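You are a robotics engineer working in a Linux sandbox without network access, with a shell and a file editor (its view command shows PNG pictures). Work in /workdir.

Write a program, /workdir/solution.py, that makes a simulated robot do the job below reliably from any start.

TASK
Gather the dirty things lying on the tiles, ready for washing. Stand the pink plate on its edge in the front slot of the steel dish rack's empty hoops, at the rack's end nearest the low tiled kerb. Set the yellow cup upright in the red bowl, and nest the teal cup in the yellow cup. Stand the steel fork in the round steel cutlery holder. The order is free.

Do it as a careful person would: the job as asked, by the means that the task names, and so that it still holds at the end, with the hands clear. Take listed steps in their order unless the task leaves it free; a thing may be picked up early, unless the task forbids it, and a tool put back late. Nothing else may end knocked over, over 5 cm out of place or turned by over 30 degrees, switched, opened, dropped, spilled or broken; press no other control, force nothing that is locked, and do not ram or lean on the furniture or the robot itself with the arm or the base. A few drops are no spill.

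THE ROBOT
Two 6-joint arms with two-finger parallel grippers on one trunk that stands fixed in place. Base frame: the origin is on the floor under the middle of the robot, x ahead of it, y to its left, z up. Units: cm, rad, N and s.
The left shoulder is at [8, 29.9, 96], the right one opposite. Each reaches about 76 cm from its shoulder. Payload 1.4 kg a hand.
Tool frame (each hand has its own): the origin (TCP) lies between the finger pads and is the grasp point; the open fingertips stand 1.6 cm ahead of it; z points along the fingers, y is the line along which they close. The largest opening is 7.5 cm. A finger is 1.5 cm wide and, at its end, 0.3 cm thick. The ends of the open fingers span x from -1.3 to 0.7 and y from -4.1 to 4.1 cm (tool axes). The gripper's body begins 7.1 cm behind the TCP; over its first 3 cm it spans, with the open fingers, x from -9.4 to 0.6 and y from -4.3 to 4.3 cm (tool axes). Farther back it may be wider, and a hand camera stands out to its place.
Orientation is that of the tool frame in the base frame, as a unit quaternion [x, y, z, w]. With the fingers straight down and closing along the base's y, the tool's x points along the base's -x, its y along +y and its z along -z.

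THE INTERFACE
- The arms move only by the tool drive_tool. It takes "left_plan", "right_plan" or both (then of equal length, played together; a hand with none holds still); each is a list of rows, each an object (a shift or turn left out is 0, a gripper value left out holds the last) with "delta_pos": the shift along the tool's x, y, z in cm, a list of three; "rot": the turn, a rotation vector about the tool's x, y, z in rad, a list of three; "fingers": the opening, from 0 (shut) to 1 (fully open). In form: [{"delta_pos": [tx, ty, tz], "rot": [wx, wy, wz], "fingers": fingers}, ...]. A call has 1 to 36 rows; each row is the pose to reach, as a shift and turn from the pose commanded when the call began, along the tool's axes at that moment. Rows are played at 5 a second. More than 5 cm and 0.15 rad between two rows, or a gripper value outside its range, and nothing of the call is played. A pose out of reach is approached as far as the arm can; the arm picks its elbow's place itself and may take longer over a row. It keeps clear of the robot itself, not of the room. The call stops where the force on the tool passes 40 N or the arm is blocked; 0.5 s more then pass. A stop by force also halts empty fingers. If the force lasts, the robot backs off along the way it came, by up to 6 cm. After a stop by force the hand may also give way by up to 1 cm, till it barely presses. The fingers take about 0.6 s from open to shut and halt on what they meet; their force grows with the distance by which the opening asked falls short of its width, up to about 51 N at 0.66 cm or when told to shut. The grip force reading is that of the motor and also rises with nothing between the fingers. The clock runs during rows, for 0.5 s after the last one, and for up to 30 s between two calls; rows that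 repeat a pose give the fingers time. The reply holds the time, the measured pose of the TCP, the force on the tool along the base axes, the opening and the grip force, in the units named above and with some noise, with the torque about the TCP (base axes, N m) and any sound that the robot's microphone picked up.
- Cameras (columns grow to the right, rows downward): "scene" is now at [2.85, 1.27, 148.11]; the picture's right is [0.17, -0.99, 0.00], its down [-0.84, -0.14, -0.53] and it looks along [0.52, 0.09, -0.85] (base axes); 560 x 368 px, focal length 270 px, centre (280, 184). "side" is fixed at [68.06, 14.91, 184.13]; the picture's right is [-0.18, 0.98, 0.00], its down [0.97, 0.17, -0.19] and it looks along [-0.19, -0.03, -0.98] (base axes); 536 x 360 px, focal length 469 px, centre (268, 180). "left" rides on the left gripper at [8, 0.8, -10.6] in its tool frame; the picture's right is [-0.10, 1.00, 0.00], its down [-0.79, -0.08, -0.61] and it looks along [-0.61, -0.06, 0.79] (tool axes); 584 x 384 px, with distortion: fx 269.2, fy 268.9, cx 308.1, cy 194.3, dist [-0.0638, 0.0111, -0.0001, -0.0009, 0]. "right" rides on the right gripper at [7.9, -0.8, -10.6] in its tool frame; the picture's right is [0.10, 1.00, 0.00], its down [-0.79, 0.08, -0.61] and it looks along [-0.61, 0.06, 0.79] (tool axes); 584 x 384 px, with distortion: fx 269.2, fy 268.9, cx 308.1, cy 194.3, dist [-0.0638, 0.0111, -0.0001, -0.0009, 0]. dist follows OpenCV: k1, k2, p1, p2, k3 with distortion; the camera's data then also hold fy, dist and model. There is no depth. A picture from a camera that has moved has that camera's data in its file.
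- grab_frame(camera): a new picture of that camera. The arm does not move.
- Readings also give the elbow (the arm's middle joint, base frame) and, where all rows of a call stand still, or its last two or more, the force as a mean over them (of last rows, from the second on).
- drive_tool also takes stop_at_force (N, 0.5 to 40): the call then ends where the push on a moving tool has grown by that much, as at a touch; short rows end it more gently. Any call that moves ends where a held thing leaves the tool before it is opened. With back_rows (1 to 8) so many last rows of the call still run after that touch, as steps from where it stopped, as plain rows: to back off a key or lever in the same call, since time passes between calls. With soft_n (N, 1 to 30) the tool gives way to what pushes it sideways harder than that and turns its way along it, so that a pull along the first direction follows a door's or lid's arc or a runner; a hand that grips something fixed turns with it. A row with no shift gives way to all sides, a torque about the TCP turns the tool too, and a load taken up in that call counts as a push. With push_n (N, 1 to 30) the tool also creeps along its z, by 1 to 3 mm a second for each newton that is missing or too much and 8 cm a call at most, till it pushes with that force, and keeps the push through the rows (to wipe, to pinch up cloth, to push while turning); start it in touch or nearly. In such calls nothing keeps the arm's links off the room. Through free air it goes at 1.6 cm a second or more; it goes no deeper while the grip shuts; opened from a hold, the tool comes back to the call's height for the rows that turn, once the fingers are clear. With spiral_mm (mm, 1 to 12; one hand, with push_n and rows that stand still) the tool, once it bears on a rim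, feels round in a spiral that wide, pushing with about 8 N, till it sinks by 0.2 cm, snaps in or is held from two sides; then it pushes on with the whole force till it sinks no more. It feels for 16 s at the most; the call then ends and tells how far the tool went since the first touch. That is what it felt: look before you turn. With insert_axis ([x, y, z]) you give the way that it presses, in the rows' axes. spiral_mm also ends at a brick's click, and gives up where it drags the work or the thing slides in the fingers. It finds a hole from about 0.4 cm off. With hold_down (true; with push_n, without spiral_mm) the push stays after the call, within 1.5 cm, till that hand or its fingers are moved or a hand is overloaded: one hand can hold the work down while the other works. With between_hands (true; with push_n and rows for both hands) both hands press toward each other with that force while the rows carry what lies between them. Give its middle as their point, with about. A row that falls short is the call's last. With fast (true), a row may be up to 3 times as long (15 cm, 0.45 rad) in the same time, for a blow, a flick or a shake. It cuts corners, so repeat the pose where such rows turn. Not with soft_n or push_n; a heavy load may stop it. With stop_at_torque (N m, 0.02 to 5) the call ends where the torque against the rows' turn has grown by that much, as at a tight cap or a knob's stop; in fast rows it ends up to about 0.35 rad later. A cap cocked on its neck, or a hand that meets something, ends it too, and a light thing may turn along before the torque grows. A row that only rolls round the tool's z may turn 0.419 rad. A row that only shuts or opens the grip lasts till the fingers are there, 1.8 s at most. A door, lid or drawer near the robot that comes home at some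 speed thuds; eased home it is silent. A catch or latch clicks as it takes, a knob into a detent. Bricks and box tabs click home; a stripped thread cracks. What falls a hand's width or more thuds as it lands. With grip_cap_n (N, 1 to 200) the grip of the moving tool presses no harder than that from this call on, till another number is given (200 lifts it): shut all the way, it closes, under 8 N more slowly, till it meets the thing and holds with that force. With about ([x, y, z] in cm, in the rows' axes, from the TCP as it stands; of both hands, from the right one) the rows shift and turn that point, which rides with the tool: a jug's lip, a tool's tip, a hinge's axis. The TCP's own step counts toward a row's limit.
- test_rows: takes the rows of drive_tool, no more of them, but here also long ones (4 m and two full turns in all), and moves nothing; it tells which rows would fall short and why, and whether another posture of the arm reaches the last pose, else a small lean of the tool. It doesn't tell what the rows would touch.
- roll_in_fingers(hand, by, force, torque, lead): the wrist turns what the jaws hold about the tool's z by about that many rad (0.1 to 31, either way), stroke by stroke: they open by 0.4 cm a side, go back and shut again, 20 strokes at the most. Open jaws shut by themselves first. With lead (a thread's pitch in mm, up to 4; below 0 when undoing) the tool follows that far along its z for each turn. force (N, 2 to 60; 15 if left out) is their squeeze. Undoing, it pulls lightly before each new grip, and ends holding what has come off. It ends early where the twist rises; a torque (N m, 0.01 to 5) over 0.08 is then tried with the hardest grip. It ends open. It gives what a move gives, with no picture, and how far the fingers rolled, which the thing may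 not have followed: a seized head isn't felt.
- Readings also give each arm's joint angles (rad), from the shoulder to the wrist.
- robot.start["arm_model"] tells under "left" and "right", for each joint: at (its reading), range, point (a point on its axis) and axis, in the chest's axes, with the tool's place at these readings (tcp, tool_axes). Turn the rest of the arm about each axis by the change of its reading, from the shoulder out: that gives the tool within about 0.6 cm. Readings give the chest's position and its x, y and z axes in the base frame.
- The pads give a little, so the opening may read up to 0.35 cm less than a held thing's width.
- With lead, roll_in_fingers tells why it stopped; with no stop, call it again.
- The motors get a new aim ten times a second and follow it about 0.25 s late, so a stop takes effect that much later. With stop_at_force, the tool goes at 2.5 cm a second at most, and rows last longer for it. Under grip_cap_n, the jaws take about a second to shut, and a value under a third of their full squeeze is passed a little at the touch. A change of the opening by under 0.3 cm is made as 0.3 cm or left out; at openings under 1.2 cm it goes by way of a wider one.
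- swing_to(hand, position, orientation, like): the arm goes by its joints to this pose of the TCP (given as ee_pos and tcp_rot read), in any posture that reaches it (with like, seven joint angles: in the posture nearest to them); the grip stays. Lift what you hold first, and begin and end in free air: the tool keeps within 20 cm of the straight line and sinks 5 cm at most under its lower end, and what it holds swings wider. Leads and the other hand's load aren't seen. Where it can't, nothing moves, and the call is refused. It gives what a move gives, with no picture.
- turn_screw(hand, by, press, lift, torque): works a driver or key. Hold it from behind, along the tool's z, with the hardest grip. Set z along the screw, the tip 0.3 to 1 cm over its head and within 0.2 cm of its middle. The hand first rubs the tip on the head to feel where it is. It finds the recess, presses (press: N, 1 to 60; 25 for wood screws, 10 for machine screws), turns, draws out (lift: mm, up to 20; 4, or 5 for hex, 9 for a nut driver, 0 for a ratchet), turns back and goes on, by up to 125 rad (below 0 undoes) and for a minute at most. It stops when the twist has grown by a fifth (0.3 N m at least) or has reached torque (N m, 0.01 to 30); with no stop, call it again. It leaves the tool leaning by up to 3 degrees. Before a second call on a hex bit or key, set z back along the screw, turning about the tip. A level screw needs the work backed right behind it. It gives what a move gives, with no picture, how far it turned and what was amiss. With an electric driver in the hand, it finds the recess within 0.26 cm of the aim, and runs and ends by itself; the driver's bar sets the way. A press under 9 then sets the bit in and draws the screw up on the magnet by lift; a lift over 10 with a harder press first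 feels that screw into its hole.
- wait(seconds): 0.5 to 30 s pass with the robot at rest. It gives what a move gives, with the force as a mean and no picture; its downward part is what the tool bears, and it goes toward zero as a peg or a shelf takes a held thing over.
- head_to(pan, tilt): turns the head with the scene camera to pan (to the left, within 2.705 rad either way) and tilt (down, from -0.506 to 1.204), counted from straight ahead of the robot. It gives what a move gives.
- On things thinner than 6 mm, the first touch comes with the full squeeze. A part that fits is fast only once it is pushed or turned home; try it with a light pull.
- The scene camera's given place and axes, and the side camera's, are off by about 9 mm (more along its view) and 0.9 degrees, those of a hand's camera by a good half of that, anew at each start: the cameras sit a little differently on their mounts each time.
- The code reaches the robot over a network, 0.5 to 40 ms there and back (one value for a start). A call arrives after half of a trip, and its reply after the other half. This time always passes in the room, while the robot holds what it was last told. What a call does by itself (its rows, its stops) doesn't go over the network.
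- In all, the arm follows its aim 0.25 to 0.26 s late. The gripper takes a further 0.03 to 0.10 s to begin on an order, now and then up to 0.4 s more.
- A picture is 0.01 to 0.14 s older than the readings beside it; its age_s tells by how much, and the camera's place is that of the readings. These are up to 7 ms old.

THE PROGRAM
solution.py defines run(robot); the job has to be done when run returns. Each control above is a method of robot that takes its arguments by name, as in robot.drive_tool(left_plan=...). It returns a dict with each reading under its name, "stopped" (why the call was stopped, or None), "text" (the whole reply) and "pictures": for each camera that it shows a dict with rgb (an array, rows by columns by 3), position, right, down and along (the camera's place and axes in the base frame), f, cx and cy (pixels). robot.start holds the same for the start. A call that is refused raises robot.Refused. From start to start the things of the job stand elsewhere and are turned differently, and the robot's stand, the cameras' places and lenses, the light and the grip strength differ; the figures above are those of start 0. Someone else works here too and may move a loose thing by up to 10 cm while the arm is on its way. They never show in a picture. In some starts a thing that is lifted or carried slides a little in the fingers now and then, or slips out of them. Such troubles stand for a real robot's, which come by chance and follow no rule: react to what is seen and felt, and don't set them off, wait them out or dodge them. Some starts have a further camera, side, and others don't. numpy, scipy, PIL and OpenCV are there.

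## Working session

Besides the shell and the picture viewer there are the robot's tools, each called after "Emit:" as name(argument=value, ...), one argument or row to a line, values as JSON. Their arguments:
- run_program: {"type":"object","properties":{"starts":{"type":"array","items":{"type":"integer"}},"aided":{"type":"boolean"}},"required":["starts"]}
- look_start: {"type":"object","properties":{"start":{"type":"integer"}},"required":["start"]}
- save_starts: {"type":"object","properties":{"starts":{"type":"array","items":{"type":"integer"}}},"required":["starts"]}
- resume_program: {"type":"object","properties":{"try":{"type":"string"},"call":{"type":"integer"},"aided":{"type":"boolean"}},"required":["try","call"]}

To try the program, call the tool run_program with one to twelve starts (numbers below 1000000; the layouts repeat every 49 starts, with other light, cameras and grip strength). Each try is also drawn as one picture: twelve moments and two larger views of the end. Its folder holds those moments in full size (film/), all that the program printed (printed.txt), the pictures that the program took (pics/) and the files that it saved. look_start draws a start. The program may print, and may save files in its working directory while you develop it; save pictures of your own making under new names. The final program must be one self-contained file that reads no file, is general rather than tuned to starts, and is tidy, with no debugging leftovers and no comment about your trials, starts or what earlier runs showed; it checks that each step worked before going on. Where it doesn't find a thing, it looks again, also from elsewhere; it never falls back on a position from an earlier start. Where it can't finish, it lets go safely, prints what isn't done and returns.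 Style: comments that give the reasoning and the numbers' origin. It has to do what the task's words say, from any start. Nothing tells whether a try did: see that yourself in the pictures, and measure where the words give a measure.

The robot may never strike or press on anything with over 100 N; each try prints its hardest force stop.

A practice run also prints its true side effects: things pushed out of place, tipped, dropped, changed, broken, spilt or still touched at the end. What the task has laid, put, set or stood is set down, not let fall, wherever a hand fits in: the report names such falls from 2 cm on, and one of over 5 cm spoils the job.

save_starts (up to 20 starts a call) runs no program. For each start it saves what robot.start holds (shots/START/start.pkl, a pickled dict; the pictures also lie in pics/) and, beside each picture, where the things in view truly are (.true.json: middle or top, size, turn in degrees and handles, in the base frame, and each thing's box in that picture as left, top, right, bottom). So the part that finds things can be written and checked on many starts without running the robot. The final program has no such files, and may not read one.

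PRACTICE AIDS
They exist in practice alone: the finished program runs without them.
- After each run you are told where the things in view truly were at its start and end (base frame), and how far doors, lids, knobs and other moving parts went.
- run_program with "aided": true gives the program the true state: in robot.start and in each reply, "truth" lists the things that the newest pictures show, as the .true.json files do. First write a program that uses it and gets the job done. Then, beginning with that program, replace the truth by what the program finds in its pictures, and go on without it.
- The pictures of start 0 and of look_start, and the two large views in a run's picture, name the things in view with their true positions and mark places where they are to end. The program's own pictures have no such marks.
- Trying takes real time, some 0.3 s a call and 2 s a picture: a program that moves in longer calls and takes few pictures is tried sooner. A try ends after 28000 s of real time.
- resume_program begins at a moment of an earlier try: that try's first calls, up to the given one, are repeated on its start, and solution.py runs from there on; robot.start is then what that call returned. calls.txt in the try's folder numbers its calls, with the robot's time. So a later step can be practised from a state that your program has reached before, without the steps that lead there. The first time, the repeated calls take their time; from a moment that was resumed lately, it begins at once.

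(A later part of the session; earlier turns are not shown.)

```bash
cd /workdir && cat src/p1_geometry.py src/p5_arm.py
```

```text
import copy
import itertools
import math

import cv2
import numpy as np
from scipy.ndimage import gaussian_filter1d, map_coordinates
from scipy.optimize import least_squares
from scipy.sparse.csgraph import dijkstra
from scipy.spatial.transform import Rotation


class Trouble(Exception):
    """A step did not work out; the message says what was seen or felt."""


# --------------------------------------------------------------------------------------------
# Geometry. Poses are 4 x 4 matrices, lengths are in cm.
# --------------------------------------------------------------------------------------------
DEG = math.pi / 180
UP = np.array([0.0, 0.0, 1.0])


def unit(v):
    return np.asarray(v, float) / np.linalg.norm(v)


def shift(x=0.0, y=0.0, z=0.0):
    pose = np.eye(4)
    pose[:3, 3] = x, y, z
    return pose


def turn(axis, angle):
    """Turn about x (0), y (1) or z (2)."""
    pose = np.eye(4)
    a, b = (axis + 1) % 3, (axis + 2) % 3
    pose[a, a] = pose[b, b] = math.cos(angle)
    pose[b, a] = math.sin(angle)
    pose[a, b] = -pose[b, a]
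    return pose


def twist(six):
    """The pose made of a shift and a rotation vector."""
    pose = shift(*six[:3])
    pose[:3, :3] = cv2.Rodrigues(np.array(six[3:], float))[0]
    return pose


def untwist(pose):
    return np.r_[pose[:3, 3], Rotation.from_matrix(pose[:3, :3]).as_rotvec()]


def inverse(pose):
    back = np.eye(4)
    back[:3, :3] = pose[:3, :3].T
    back[:3, 3] = -pose[:3, :3].T @ pose[:3, 3]
    return back


def carry(pose, points):
    return np.asarray(points, float) @ pose[:3, :3].T + pose[:3, 3]


def apart(a, b):
    """Distance and angle between two poses."""
    cosine = (np.sum(a[:3, :3] * b[:3, :3]) - 1) / 2
    return np.linalg.norm(a[:3, 3] - b[:3, 3]), math.acos(min(1.0, max(-1.0, cosine)))


def nudge(pose, pivot, six):
    """A pose shifted and turned along the room's axes, about a point in its own frame."""
    middle = carry(pose, pivot)
    return shift(*middle) @ twist(six) @ shift(*-middle) @ pose


def between(a, b, count):
    """Evenly spaced poses after a, up to b."""
    step = untwist(inverse(a) @ b)
    return [a @ twist(step * (k + 1) / count) for k in range(count)]


def circle(radius, z=0.0, count=48):
    angles = np.arange(count) * 2 * math.pi / count
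    return np.column_stack([radius * np.cos(angles), radius * np.sin(angles), np.full(count, z)])


def jacobian(function, x, step=1e-4):
    at_x = function(x)
    return np.column_stack([(function(x + step * e) - at_x) / step for e in np.eye(len(x))])


# --------------------------------------------------------------------------------------------
# Arm kinematics, in closed form from the axes in robot.start["arm_model"]: a turning base,
# three parallel joints, a sideways joint and a roll. The left arm counts three joints the
# other way round.
# --------------------------------------------------------------------------------------------
UPPER_ARM, FOREARM, WRIST_LINK, FOREARM_KINK = 26.4, 25.225, 7.4, 0.2405
WRIST_IN_TOOL = np.array([-4.4, 0.0, -16.63])
JOINT_LOW = np.array([-2.583, -1.536, 0.035, -1.536, 0.035, -2.059])
JOINT_HIGH = np.array([3.019, 2.059, 3.054, 1.536, 3.107, 2.059])
FINGERS_DOWN = np.diag([-1.0, 1.0, -1.0, 1.0])
FULL_GAP = 7.5


def links(side, q):
    """Poses of upper arm, forearm, wrist link and tool in the base frame; side is 1 for left."""
    upper = shift(6, 30 * side, 96) @ turn(2, -side * q[0]) @ shift(2) @ turn(1, q[1])
    fore = upper @ shift(z=UPPER_ARM) @ turn(1, q[2])
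    wrist = (fore @ turn(1, -FOREARM_KINK) @ shift(z=FOREARM)
             @ turn(1, q[3] + FOREARM_KINK - math.pi) @ shift(z=-WRIST_LINK))
    tool = (wrist @ turn(0, side * (q[4] - math.pi / 2)) @ turn(2, side * q[5])
            @ FINGERS_DOWN @ shift(*-WRIST_IN_TOOL))
    return upper, fore, wrist, tool


def forward(side, q):
    return links(side, q)[3]


def backward(side, tool):
    """Joint angles for a tool pose, elbow up, or None if it is too far away."""
    x, y, z = carry(tool, WRIST_IN_TOOL) - (6, 30 * side, 96)
    yaw = math.atan2(y, x)
    local = turn(2, -yaw) @ tool @ FINGERS_DOWN
    pitch = math.atan2(local[0, 2], local[2, 2])
    sideways = math.asin(min(1.0, max(-1.0, -local[1, 2])))
    roll = math.atan2(local[1, 0], local[1, 1])
    out = math.hypot(x, y) - 2 + WRIST_LINK * math.sin(pitch)
    up = z + WRIST_LINK * math.cos(pitch)
    cosine = (out ** 2 + up ** 2 - UPPER_ARM ** 2 - FOREARM ** 2) / (2 * UPPER_ARM * FOREARM)
    if abs(cosine) > 1:
        return None
    bend = math.acos(cosine)
    lift = math.atan2(out, up) - math.atan2(FOREARM * math.sin(bend), UPPER_ARM + FOREARM * cosine)
    elbow = bend + FOREARM_KINK
    return np.array([-side * yaw, lift, elbow, pitch + math.pi - lift - elbow,
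                     math.pi / 2 + side * sideways, side * roll])


def slack(q):
    """How far (rad) a posture stays from the joints' ends and from a fully stretched elbow."""
    if q is None:
        return -1.0
    return min((q - JOINT_LOW).min(), (JOINT_HIGH - q).min(), (q[2] - FOREARM_KINK) / 2)


# --------------------------------------------------------------------------------------------
# Pictures
# --------------------------------------------------------------------------------------------
class View:
    """A picture together with its camera's pose."""

    def __init__(self, picture):
        self.rgb = picture["rgb"]
        u, _, v = np.linalg.svd(np.column_stack([picture[k] for k in ("right", "down", "along")]))
        self.pose = shift(*picture["position"])
        self.pose[:3, :3] = u @ v
        self.focal = np.array([picture["f"], picture.get("fy", picture["f"])], float)
        self.centre = np.array([picture["cx"], picture["cy"]], float)
        self.distortion = np.array(picture.get("dist", [0] * 5), float)
        # Logarithmic grey makes contrasts the same under any exposure.
        self.grey = np.log(cv2.cvtColor(self.rgb, cv2.COLOR_RGB2GRAY).astype(np.float32) + 12)
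        self.hsv = cv2.split(cv2.cvtColor(self.rgb.astype(np.float32), cv2.COLOR_RGB2HSV))

    def at(self, pose):
        other = copy.copy(self)
        other.pose = pose
        return other

    def project(self, points):
        """Pixels of points; those behind or far beside the camera land outside the picture."""
        local = (np.asarray(points, float) - self.pose[:3, 3]) @ self.pose[:3, :3]
        depth = np.maximum(local[..., 2], 1e-3)
        x, y = local[..., 0] / depth, local[..., 1] / depth
        k1, k2, p1, p2, k3 = self.distortion
        r2 = np.minimum(x * x + y * y, 2.5)
        gain = 1 + r2 * (k1 + r2 * (k2 + r2 * k3))
        bent = np.stack([x * gain + 2 * p1 * x * y + p2 * (r2 + 2 * x * x),
                         y * gain + 2 * p2 * x * y + p1 * (r2 + 2 * y * y)], -1)
        return np.where(local[..., 2:] > 1, bent * self.focal + self.centre, -999.0)

    def rays(self, pixels):
        (fx, fy), (cx, cy) = self.focal, self.centre
        lens = np.array([[fx, 0, cx], [0, fy, cy], [0, 0, 1]])
        flat = cv2.undistortPoints(np.array(pixels, float).reshape(-1, 1, 2), lens, self.distortion)
        return np.column_stack([flat[:, 0], np.ones(len(flat))]) @ self.pose[:3, :3].T

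    def on_level(self, pixels, z):
        rays, eye = self.rays(pixels), self.pose[:3, 3]
        return eye + rays * ((z - eye[2]) / rays[:, 2:])

    def sample(self, image, points):
        """Values of a float image where the points appear, NaN outside it."""
        return lookup(image, self.project(points))


def lookup(image, pixels):
    flat = pixels.reshape(-1, 2).astype(np.float32)
    padded = np.resize(flat, (-(-len(flat) // 1024), 1024, 2))   # remap wants a modest 2-D map
    values = cv2.remap(image, padded, None, cv2.INTER_LINEAR, borderValue=(np.nan,) * 4)
    return values.reshape(-1, *image.shape[2:])[:len(flat)].reshape(pixels.shape[:-1] + image.shape[2:])


# --------------------------------------------------------------------------------------------
# An arm: where it truly is, and how it gets elsewhere
# --------------------------------------------------------------------------------------------
# The readings are off by an offset at each joint (most at the wrist), by a shift of the arm's
# foot, by a small turn of the hand camera about the fingertips and by the shoulder's sag under
# the outstretched arm. Their usual sizes, from comparing hand pictures with readings:
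ARM_ERRORS = np.r_[np.array([0.9, 0.9, 0.9, 2.7, 2.2, 2.7]) * DEG, 1.2, 1.0, 0.6, [0.3 * DEG] * 3, 0.6 * DEG]
USUAL_SAG = 1.4 * DEG
PICTURE_NOISE = np.diag([0.12] * 3 + [0.3 * DEG] * 3) ** 2     # what those errors leave unexplained
LEAST_SLACK = 0.07                             # the robot itself keeps 0.05 rad off the joints' ends


def true_joints(q, errors):
    outreach = math.sin(q[1]) + 0.6 * math.sin(q[1] + q[2] - FOREARM_KINK) - 0.9   # the shoulder's load
    return q + errors[:6] + (0, (USUAL_SAG + errors[12]) * outreach, 0, 0, 0, 0)


class Arm:
    def __init__(self, place, name):
        self.place, self.name, self.side = place, name, 1 if name == "left" else -1
        self.errors, self.doubt = np.zeros(len(ARM_ERRORS)), np.diag(ARM_ERRORS ** 2)
        self.thing, self.held = None, None     # what the hand holds, and its pose in the tool frame
        view = View(place.reading["pictures"][name])
        self.stated_eye = inverse(forward(self.side, self.q)) @ view.pose
        self.eye, _ = fit_hand_camera(view.at(self.stated_eye), self.gap)

    @property
    def q(self):
        return np.delete(self.place.reading[self.name + "_joint angles"], 2)   # the third is fixed

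    @property
    def gap(self):
        return self.place.reading[self.name + "_finger_gap"]

    @property
    def gripping(self):
        """Empty fingers shut to nothing, and fingers that have come loose press with nothing."""
        return self.gap > 0.15 and self.place.reading[self.name + "_grasp_force"] > 5

    def tool(self, q=None, errors=None):
        """The tool's true pose in the room at the joint readings q."""
        q, errors = self.q if q is None else q, self.errors if errors is None else errors
        return self.place.base @ shift(*errors[6:9]) @ forward(self.side, true_joints(q, errors))

    def posture(self, tool):
        """The joint readings at which the tool truly has this pose; None if out of reach."""
        q = backward(self.side, inverse(self.place.base @ shift(*self.errors[6:9])) @ tool)
        return None if q is None else 2 * q - true_joints(q, self.errors)

    def camera(self, q):
        """The hand camera's pose, how it changes with the errors, and its covariance."""
        def pose(errors):
            return self.tool(q, errors) @ twist(np.r_[0, 0, 0, errors[9:12]]) @ self.eye

        back = inverse(pose(self.errors))
        slope = jacobian(lambda errors: untwist(back @ pose(errors)), self.errors)
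        return inverse(back), slope, slope @ self.doubt @ slope.T + PICTURE_NOISE

    def look(self):
        """Takes a hand picture. Its tile joints place it, and correct the arm's errors as well."""
        view = View(self.place.robot.grab_frame(camera=self.name)["pictures"][self.name])
        q = backward(self.side, view.pose @ inverse(self.stated_eye))
        pose, slope, prior = self.camera(self.q if q is None else q)
        view = view.at(pose)
        # Joints are only found within 3 cm, so try several starts while the wrist is still unsure.
        variances, ways = np.linalg.eigh(prior[3:, 3:])
        spans = [(0, -1.5, 1.5) if variance > DEG ** 2 else (0,) for variance in variances]
        spread = prior[:, 3:] @ ways / np.sqrt(variances)
        fits = [register(view, prior, spread @ span) for span in itertools.product(*spans)]
        x, posterior, agreeing = max(fits, key=lambda fit: fit[2])
        if agreeing >= 4 and x @ np.linalg.solve(prior, x) < 40:
            gain = self.doubt @ slope.T @ np.linalg.inv(prior)       # a Kalman filter's update
            self.errors = self.errors + gain @ x
            self.doubt = self.doubt - gain @ (prior - posterior) @ gain.T
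            view = view.at(view.pose @ twist(x))
        view.grey[hand_mask(view, view.pose @ inverse(self.eye), self.gap)] = np.nan
        return view

    def unsureness(self, q, after=None):
        """Standard deviation (cm) of the fingertips' place at q, now or after a look from a posture."""
        doubt = self.doubt
        if after is not None:
            _, slope, prior = self.camera(after)
            doubt = doubt - doubt @ slope.T @ np.linalg.solve(prior + PICTURE_NOISE, slope @ doubt)
        slope = jacobian(lambda errors: self.tool(q, errors)[:3, 3], self.errors)
        return math.sqrt(np.trace(slope @ doubt @ slope.T))

    # ---- free space ----

    def spheres(self, q=None, gap=None, loaded=True):
        """The hand's spheres with its load, and the links' spheres, in the room."""
        foot = self.place.base @ shift(*self.errors[6:9])
        *frames, tool = links(self.side, true_joints(self.q if q is None else q, self.errors))
        hand = hand_spheres(self.gap if gap is None else gap)
        if self.thing and loaded:
            hand = np.vstack([hand, carry_spheres(self.held, self.thing.spheres)])
        return (carry_spheres(foot @ tool, hand),
                np.vstack([carry_spheres(foot @ f, s) for f, s in zip(frames, LINK_SPHERES)]))

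    def clearance(self, q, obstacles, gap=None, working=False):
        """The least distance to anything. At work the load is left out and the tips may touch the tiles."""
        boxes, cylinders, others = obstacles
        hand, arm = self.spheres(q, gap, loaded=not working)
        both = np.vstack([hand, arm + (0, 0, 0, 0.7)])      # the looks place the hand better than the links
        to_boxes = box_gaps(both, boxes)
        to_boxes[:2 * len(FINGER_SPHERES), 0] += 3 * working
        return min(to_boxes.min(), cylinder_gaps(both, cylinders).min(), sphere_gaps(both, others).min(),
                   box_gaps(carry_spheres(inverse(self.place.base), hand), OWN_BOXES).min(),
                   sphere_gaps(hand, arm[:4]).min() + 2)    # the arm's own shape is known better

    def steps(self, start, end, length=3.2):
        """Postures after start up to end, turning all joints evenly; a row allows 5 cm, 0.15 rad."""
        count = 1
        while True:
            path = [start + (end - start) * k / count for k in range(count + 1)]
            poses = [forward(self.side, q) for q in path]
            worst = max(max(d / length, a / (0.035 * length))
                        for d, a in map(apart, poses, poses[1:]))
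            if worst <= 1:
                return path[1:]
            count = max(count + 1, math.ceil(count * worst))

    def route(self, start, end, obstacles, gap=None):
        """The shortest free way between two postures on a map of others; None if there is none."""
        tight = [(self.tool(q)[:3, 3], self.clearance(q, obstacles, gap)) for q in (start, end)]

        def free(q):
            # 2.5 cm covers the soft arm's lag; near a tighter start or end, less has to do.
            at = self.tool(q)[:3, 3]
            return self.clearance(q, obstacles, gap) > min(
                2.5, *(room - 0.2 + 0.15 * np.linalg.norm(at - point) for point, room in tight))

        if all(map(free, self.steps(start, end))):
            return self.steps(start, end)
        line = [start + (end - start) * k for k in (0, 0.25, 0.5, 0.75, 1)]
        stops = [self.posture(shift(z=up) @ self.tool(q)) for q in line for up in (2, 4, 7, 11, 16, 22)]
        stops += [self.posture(self.tool(q) @ shift(z=-back)) for q in (start, end) for back in (3, 7)]
        random = np.random.default_rng(0)
        stops += [q + random.normal(size=6) * width for q in line for width in np.linspace(0.08, 0.7, 90)]
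        stops = np.array([start, end] + [q for q in stops if slack(q) > LEAST_SLACK and free(q)])
        places = np.column_stack([[self.tool(q)[:3, 3] for q in stops], 15 * stops])
        lengths = np.linalg.norm(places[:, None] - places, axis=2) + 1
        legs = {}                              # only the legs of a shortest way get checked
        while len(legs) < 1500:
            total, before = dijkstra(lengths, indices=0, return_predecessors=True)
            if total[1] == math.inf:
                break
            path, b = [], 1
            while b:
                a = before[b]
                if (a, b) not in legs:
                    leg = self.steps(stops[a], stops[b])
                    legs[a, b] = leg if all(map(free, leg[len(leg) // 2:] + leg[:len(leg) // 2])) else None
                if legs[a, b] is None:
                    lengths[a, b] = lengths[b, a] = math.inf
                    break
                path, b = legs[a, b] + path, a
            else:
                return path
        return None

    # ---- moving ----

    def drive(self, rows, **options):
        robot = self.place.robot
        try:
            self.place.reading = robot.drive_tool(**{self.name + "_plan": rows}, **options)
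        except robot.Refused as refusal:
            raise Trouble(f"a move of the {self.name} arm was refused: {refusal}") from refusal

    def play(self, path, gap=None, **options):
        """Drives through postures. Rows count from the last command, which is near the reading."""
        while path:
            here = inverse(forward(self.side, self.q))
            rows = []
            for q in path[:36]:
                six = untwist(here @ forward(self.side, q))
                if rows and np.linalg.norm(six[3:]) > 2.8:           # a rotation vector flips at pi
                    break
                rows.append({"delta_pos": six[:3].tolist(), "rot": six[3:].tolist()})
                if gap is not None:
                    rows[-1]["fingers"] = gap / FULL_GAP
            path = path[len(rows):]
            self.drive(rows, **options)
            if self.place.reading["stopped"]:
                raise Trouble(f"the {self.name} arm was stopped: {self.place.reading['stopped']}")
            if path:
                path = self.steps(self.q, path[0]) + path[1:]

    def fingers(self, gap, **options):
        self.drive([{"fingers": gap / FULL_GAP}] * 2, **options)

    def travel(self, goal, gap=None):
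        """Goes through free space to a posture."""
        if goal is None:
            raise Trouble(f"the {self.name} arm cannot reach")
        path = self.route(self.q, goal, self.place.obstacles(self), max(self.gap, gap or 0))
        if path is None:
            raise Trouble(f"the {self.name} arm has no free way")
        self.play(path, gap)

    def glide(self, goal, step=1.2, within=None):
        """Moves the tool straight to a pose.

        With within (cm) it goes on till the joints' friction is made up for, which is for free
        air only. Without, it is one move, and a touch presses with just 6 N for each cm too far.
        """
        for _ in range(4):
            distance, angle = apart(self.tool(), goal)
            count = max(1, math.ceil(max(distance / step, angle / (0.04 * step))))
            path = [self.posture(pose) for pose in between(self.tool(), goal, count)]
            if any(q is None for q in path):
                raise Trouble(f"the {self.name} arm cannot reach")
            self.play(path)
            distance, angle = apart(self.tool(), goal)
            if within is None or max(distance, 8 * angle) < within:
                return

    def lower(self, goal, press=0.3):
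        """Comes down to a pose in which something rests; returns how far above it that ended."""
        for _ in range(2):
            self.glide(shift(z=-press) @ goal, step=0.8)
            above = self.tool()[2, 3] - goal[2, 3]
            if above < 0.3:
                break
        return above
```

```bash
cd /workdir && cat src/p6_job.py
```

```text
# --------------------------------------------------------------------------------------------
# Knowing the place: where the things are, where they belong, and from where to see them
# --------------------------------------------------------------------------------------------
WORK_MIDDLE = np.array([-35.0, -12.0, TILES])
YELLOW_SEAT, TEAL_SEAT = 76.0, 80.5            # the bowl's floor; the taper stops a cup 4.5 cm higher
UNKNOWN_THINGS = (COUNTER_EDGE, -10, -52, 24, 0, HOLDER_TOP + 0.5)   # all of them fit under this box
LOOKOUTS = [(-48, -22), (-48, 8), (-28, 5), (-30, -30), (-48, -40), (-36, -12)]   # cover the tiles


def pointing(heading, pitch, roll=0.0):
    """A tool orientation: fingers down, raised by pitch toward the heading, then rolled."""
    return turn(2, heading) @ turn(1, -pitch) @ FINGERS_DOWN @ turn(2, roll)


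def in_slot(x, lean, up=0.0, spin=0.0):
    """The plate on edge, hollow side to the front and leaning that way; spin turns it in itself.

    Its rim rests at x on the two rails, 7.9 cm to each side and thus 7.2 cm below its middle.
    """
    return (shift(x, -0.3, RAIL_TOP - 0.1 + up) @ turn(1, -lean) @ shift(z=7.2)
            @ turn(1, -math.pi / 2) @ shift(z=-3.3) @ turn(2, spin))


class Workplace:
    def __init__(self, robot):
        self.robot, self.reading = robot, robot.start
        self.base = None                       # the robot's base in the room frame
        self.plate = Round("pink plate", PLATE_RINGS, (-55, -10), 0.24, PLATE_SPHERES)
        self.bowl = Round("red bowl", BOWL_RINGS, (-10, 22), 0.45)
        self.yellow = Round("yellow cup", CUP_RINGS, (26, 65), 0.42, CUP_SPHERES)
        self.teal = Round("teal cup", CUP_RINGS, (160, 205), 0.28, CUP_SPHERES)
        self.holder = Round("cutlery holder", HOLDER_RINGS)
        self.fork = Thing("fork", FORK_POINTS, FORK_SPHERES)
        self.things = [self.bowl, self.teal, self.yellow, self.plate, self.holder, self.fork]
        self.placed = set()                    # the things last seen where they belong
        self.doubtful = set()                  # those that may have fallen over
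        self.fork_may_stand = False            # from when it is let go until it is seen on the tiles
        self.searching = True                  # while so, something unseen may be anywhere
        self.arms = [Arm(self, "left"), Arm(self, "right")]

    def other(self, arm):
        return self.arms[arm is self.arms[0]]

    def obstacles(self, arm, ignore=(), hollow=()):
        """Boxes, cylinders and spheres to keep clear of; the hand may reach into hollow things."""
        boxes = np.vstack([FIXED_BOXES, UNKNOWN_THINGS]) if self.searching else FIXED_BOXES
        cylinders, spheres = list(FIXED_CYLINDERS), list(self.other(arm).spheres())
        for thing in self.things:
            if thing.pose is None or thing in ignore or thing is arm.thing:
                continue
            points = carry(thing.pose, thing.points)
            if thing is self.holder and self.fork_may_stand:
                cylinders.append((*thing.pose[:2, 3], 9, 94))        # the handle may lean any way
            elif thing is self.fork:
                spheres.append(carry_spheres(thing.pose, thing.spheres))
            elif thing in hollow:
                spheres.append(np.column_stack([points, np.full(len(points), 0.2)]))
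            else:
                middle = (points.min(0) + points.max(0))[:2] / 2
                cylinders.append((*middle, np.linalg.norm(points[:, :2] - middle, axis=1).max(),
                                  points[:, 2].max()))
        return boxes, np.array(cylinders), np.vstack(spheres)

    # ---- the head camera ----

    def set_base(self, view, camera):
        """Takes the stand from a head picture; the counter is level, so only its turn counts."""
        stand = camera @ inverse(view.pose)
        x, y, _ = carry(inverse(stand), WORK_MIDDLE)
        self.base = shift(*WORK_MIDDLE[:2]) @ turn(2, math.atan2(stand[1, 0], stand[0, 0])) @ shift(-x, -y)
        self.scene_correction = inverse(self.base @ view.pose) @ camera

    def find_room(self):
        view = View(self.reading["pictures"]["scene"])
        pan = self.reading["head pan, tilt"][0]
        for aside in (0, 0.5, -0.5, None):
            camera, match = locate_room(view)
            if match > 0.12:                   # 0.15 with half of the hoops hidden, 0.3 with all
                self.set_base(view, camera)
                x, y, z = carry(inverse(self.base), WORK_MIDDLE + (8, 0, 0)) - (0, 0, 148)
                self.robot.head_to(pan=math.atan2(y, x), tilt=min(1.2, math.atan2(-z, math.hypot(x, y))))
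                return
            if aside is not None:
                self.robot.head_to(pan=pan + aside, tilt=0.8)
                view = View(self.robot.grab_frame(camera="scene")["pictures"]["scene"])
        raise Trouble("the dish rack is not in sight")

    def overview(self):
        view = View(self.robot.grab_frame(camera="scene")["pictures"]["scene"])
        view = view.at(self.base @ view.pose @ self.scene_correction)
        x, _, agreeing = register(view, np.diag([0.4] * 3 + [0.4 * DEG] * 3) ** 2)
        return view.at(view.pose @ twist(x)) if agreeing >= 8 else view

    # ---- the hand cameras ----

    def park(self, arm):
        """Folds an arm that is over the tiles out to its own side, as far as the room allows."""
        hand, _ = arm.spheres()
        if hand[:, 1].max() < -44 or hand[:, 1].min() > 40:
            return
        obstacles = self.obstacles(arm)
        postures = [np.array([-yaw * DEG, lean, 1.65 - lean, 1.45, math.pi / 2, 0])
                    for yaw in range(70, -21, -10) for lean in (-0.1, -0.3)]
        for goal in sorted(postures, key=lambda q: -min(arm.clearance(q, obstacles), 5))[:3]:
            try:
                if np.abs(arm.q - goal).max() > 0.1:
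                    arm.travel(goal)
                return
            except Trouble as trouble:
                print(f"parking: {trouble}")

    def viewpoints(self, arm, target):
        """Free postures from which the hand camera sees the target past the fingers, with costs."""
        obstacles, found = self.obstacles(arm), []
        x, y, _ = target - carry(self.base, (6, 30 * arm.side, 0))
        sight = arm.eye[:3, :3] @ unit((0, -0.3, 1))         # the picture's free upper half
        for distance, pitch, swing, roll in itertools.product(
                (28, 34, 42), (-15, 0, 15, 30, 45), (0, -35, 35), (0, -70, 70)):
            pose = (shift(*target) @ pointing(math.atan2(y, x) + swing * DEG, pitch * DEG, roll * DEG)
                    @ shift(*-(arm.eye[:3, 3] + distance * sight)))
            q = arm.posture(pose)
            if slack(q) > 0.15 and arm.clearance(q, obstacles) > 4.5:
                slant = math.acos(-(pose[:3, :3] @ sight)[2])
                found.append((distance / 10 + 3 * slant + abs(swing) / 50 + abs(roll) / 80, q))
        return sorted(found, key=lambda f: f[0])

    def calibrate(self, arm, poses):
        """Shows the tile joints to the hand camera until the fingertips' place in these poses is known."""
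        postures = [arm.posture(pose) for pose in poses]
        for target in ((-36, -12), (-32, -6), (-40, -22), (-36, -12), (-42, -6)):
            worst = max(postures, key=arm.unsureness)
            if arm.unsureness(worst) < 0.28:
                return
            choices = self.viewpoints(arm, np.array([*target, TILES]))[:40]
            if choices:
                arm.travel(min(choices, key=lambda c: arm.unsureness(worst, after=c[1]) + c[0] / 60)[1])
                arm.look()
        if max(map(arm.unsureness, postures)) > 0.7:
            raise Trouble(f"the {arm.name} hand camera finds no tile joints")

    def look_at(self, spot, earlier=()):
        """A picture of a spot by an empty hand, 30 degrees off the earlier ones; None if none gets there."""
        target = np.array([*spot, TILES + 3])

        def cost(choice):
            cost, arm, q = choice
            sight = unit((arm.tool(q) @ arm.eye)[:3, 3] - target)
            return cost + sum(12 * max(0, sight @ unit(view.pose[:3, 3] - target) - 0.85) for view in earlier)

        choices = [(cost, arm, q) for arm in self.arms if arm.thing is None
                   for cost, q in self.viewpoints(arm, target)]
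        for _, arm, q in sorted(choices, key=cost)[:3]:
            try:
                if self.other(arm).thing is None:
                    self.park(self.other(arm))
                self.calibrate(arm, [arm.tool(q)])
                arm.travel(q)
                return arm.look()
            except Trouble as trouble:
                print(f"looking: {trouble}")
        return None

    # ---- finding the things ----

    def goal(self, thing):
        """Where a round thing belongs, if it has such a place."""
        if thing is self.plate:
            return in_slot(-0.5, 0)
        if thing is not self.bowl and self.bowl.pose is not None:
            return shift(*self.bowl.pose[:2, 3], YELLOW_SEAT if thing is self.yellow else TEAL_SEAT)
        return None

    def in_place(self, thing):
        """Whether a thing is at its goal. The plate comes to rest leaning by 20 degrees on a hoop."""
        goal = self.goal(thing)
        if goal is None or thing.pose is None:
            return False
        off = np.abs(carry(thing.pose, thing.middle) - carry(goal, thing.middle))
        tilt = math.acos(min(1, thing.pose[:3, 2] @ goal[:3, 2]))
        return np.all(off < (2.8, 2.8, 2.2)) and tilt < (30 if thing is self.plate else 14) * DEG

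    def see_fork(self, views):
        """Views that agree add up. The head camera alone cannot tell which way up the fork lies."""
        rests = FORK_RESTS if len(views) > 1 else [] if self.fork in self.doubtful else FORK_RESTS[:1]
        best = (None, 0.25)                    # tines alone, or other stains, score up to 0.22
        for rest, likelihood in zip(rests, (1, 0.85, 0.88, 0.88)):
            fits = [fit for fit in (search_fork(view, self.things[:-1], rest) for view in views) if fit[1] > 0]
            for pose, _ in sorted(fits, key=lambda fit: -fit[1]):
                support = sum(score for other, score in fits if np.all(np.less(apart(pose, other), (2, 0.15))))
                if likelihood * support > best[1]:
                    best = (pose, likelihood * support)
        return best[0]

    def see(self, views, thing):
        """The thing's pose if the views show it clearly enough, else None."""
        if thing is self.holder:
            pose, score = max(map(search_holder, views), key=lambda fit: fit[1])
            return pose if score > 0.33 else None                    # it scores 0.4 or more, others 0.28
        if thing is self.fork:
            return self.see_fork(views)
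        goal = self.goal(thing)
        if thing is self.yellow and self.teal in self.placed:
            return goal                        # mostly hidden, but nothing else holds the teal cup there
        # One outline fits a standing thing as well as a lying or a raised one, so one view will
        # only do for a thing that is untouched or still where it was.
        at_goal = LOOSE if thing is self.plate else SLIDING / 2
        if thing.pose is not None and thing not in self.doubtful:
            start, spread = (goal, at_goal) if self.in_place(thing) else (thing.pose, SLIDING / 2)
            for view in views:
                pose, share = fit_outline([view], thing, start, spread)
                if share > 0.5:
                    return pose
        spots = colour_spots(views, thing)
        fits = [best_fit(views, thing, [shift(*spot, TILES) for spot in spots], SLIDING)]
        if len(views) == 1:
            return fits[0][0] if thing.pose is None and thing not in self.doubtful and fits[0][1] > 0.45 else None
        if goal is not None:
            fits.append(fit_outline(views, thing, goal, at_goal))
        if thing.pose is not None or thing in self.doubtful:
            pose, share = best_fit(views, thing, tumbled(views, thing), LOOSE)
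            fits.append((pose, share / 1.15))  # with more freedom it always fits a little better
        pose, share = max(fits, key=lambda fit: fit[1])
        return pose if share > (1.05 if thing in self.doubtful else 0.6) else None

    def search(self, views, thing):
        """Adds hand pictures until a thing is seen: where its colour shows, where it was, all over."""
        spots = ([] if thing.pose is None else [thing.pose[:2, 3]]) + LOOKOUTS
        for count in itertools.count():
            pose = self.see(views[:1] if count == 0 else views, thing)
            if pose is None and count == 0 and len(views) > 1:
                pose = self.see(views, thing)
            if pose is not None or not spots:
                return pose
            hints = colour_spots(views, thing) if count < 3 and thing not in (self.holder, self.fork) else []
            view = self.look_at(hints[0] if hints else spots.pop(0), views)
            if view is not None:
                views.append(view)

    def survey(self):
        """Finds all things anew: with the head, and what that leaves open with the hands."""
        self.searching = True
        for arm in self.arms:
            self.park(arm)
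        views = [self.overview()]
        for thing in self.things:
            if thing is self.fork and thing in self.placed:
                continue
            thing.pose = self.search(views, thing)
            if thing.pose is None:
                self.doubtful.add(thing)
            else:
                self.doubtful.discard(thing)
            self.placed.discard(thing)
            if thing not in (self.holder, self.fork) and self.in_place(thing):
                self.placed.add(thing)
        self.fork_may_stand &= self.fork.pose is None or self.fork in self.placed
        for arm in self.arms:
            self.park(arm)
        self.searching = False
```

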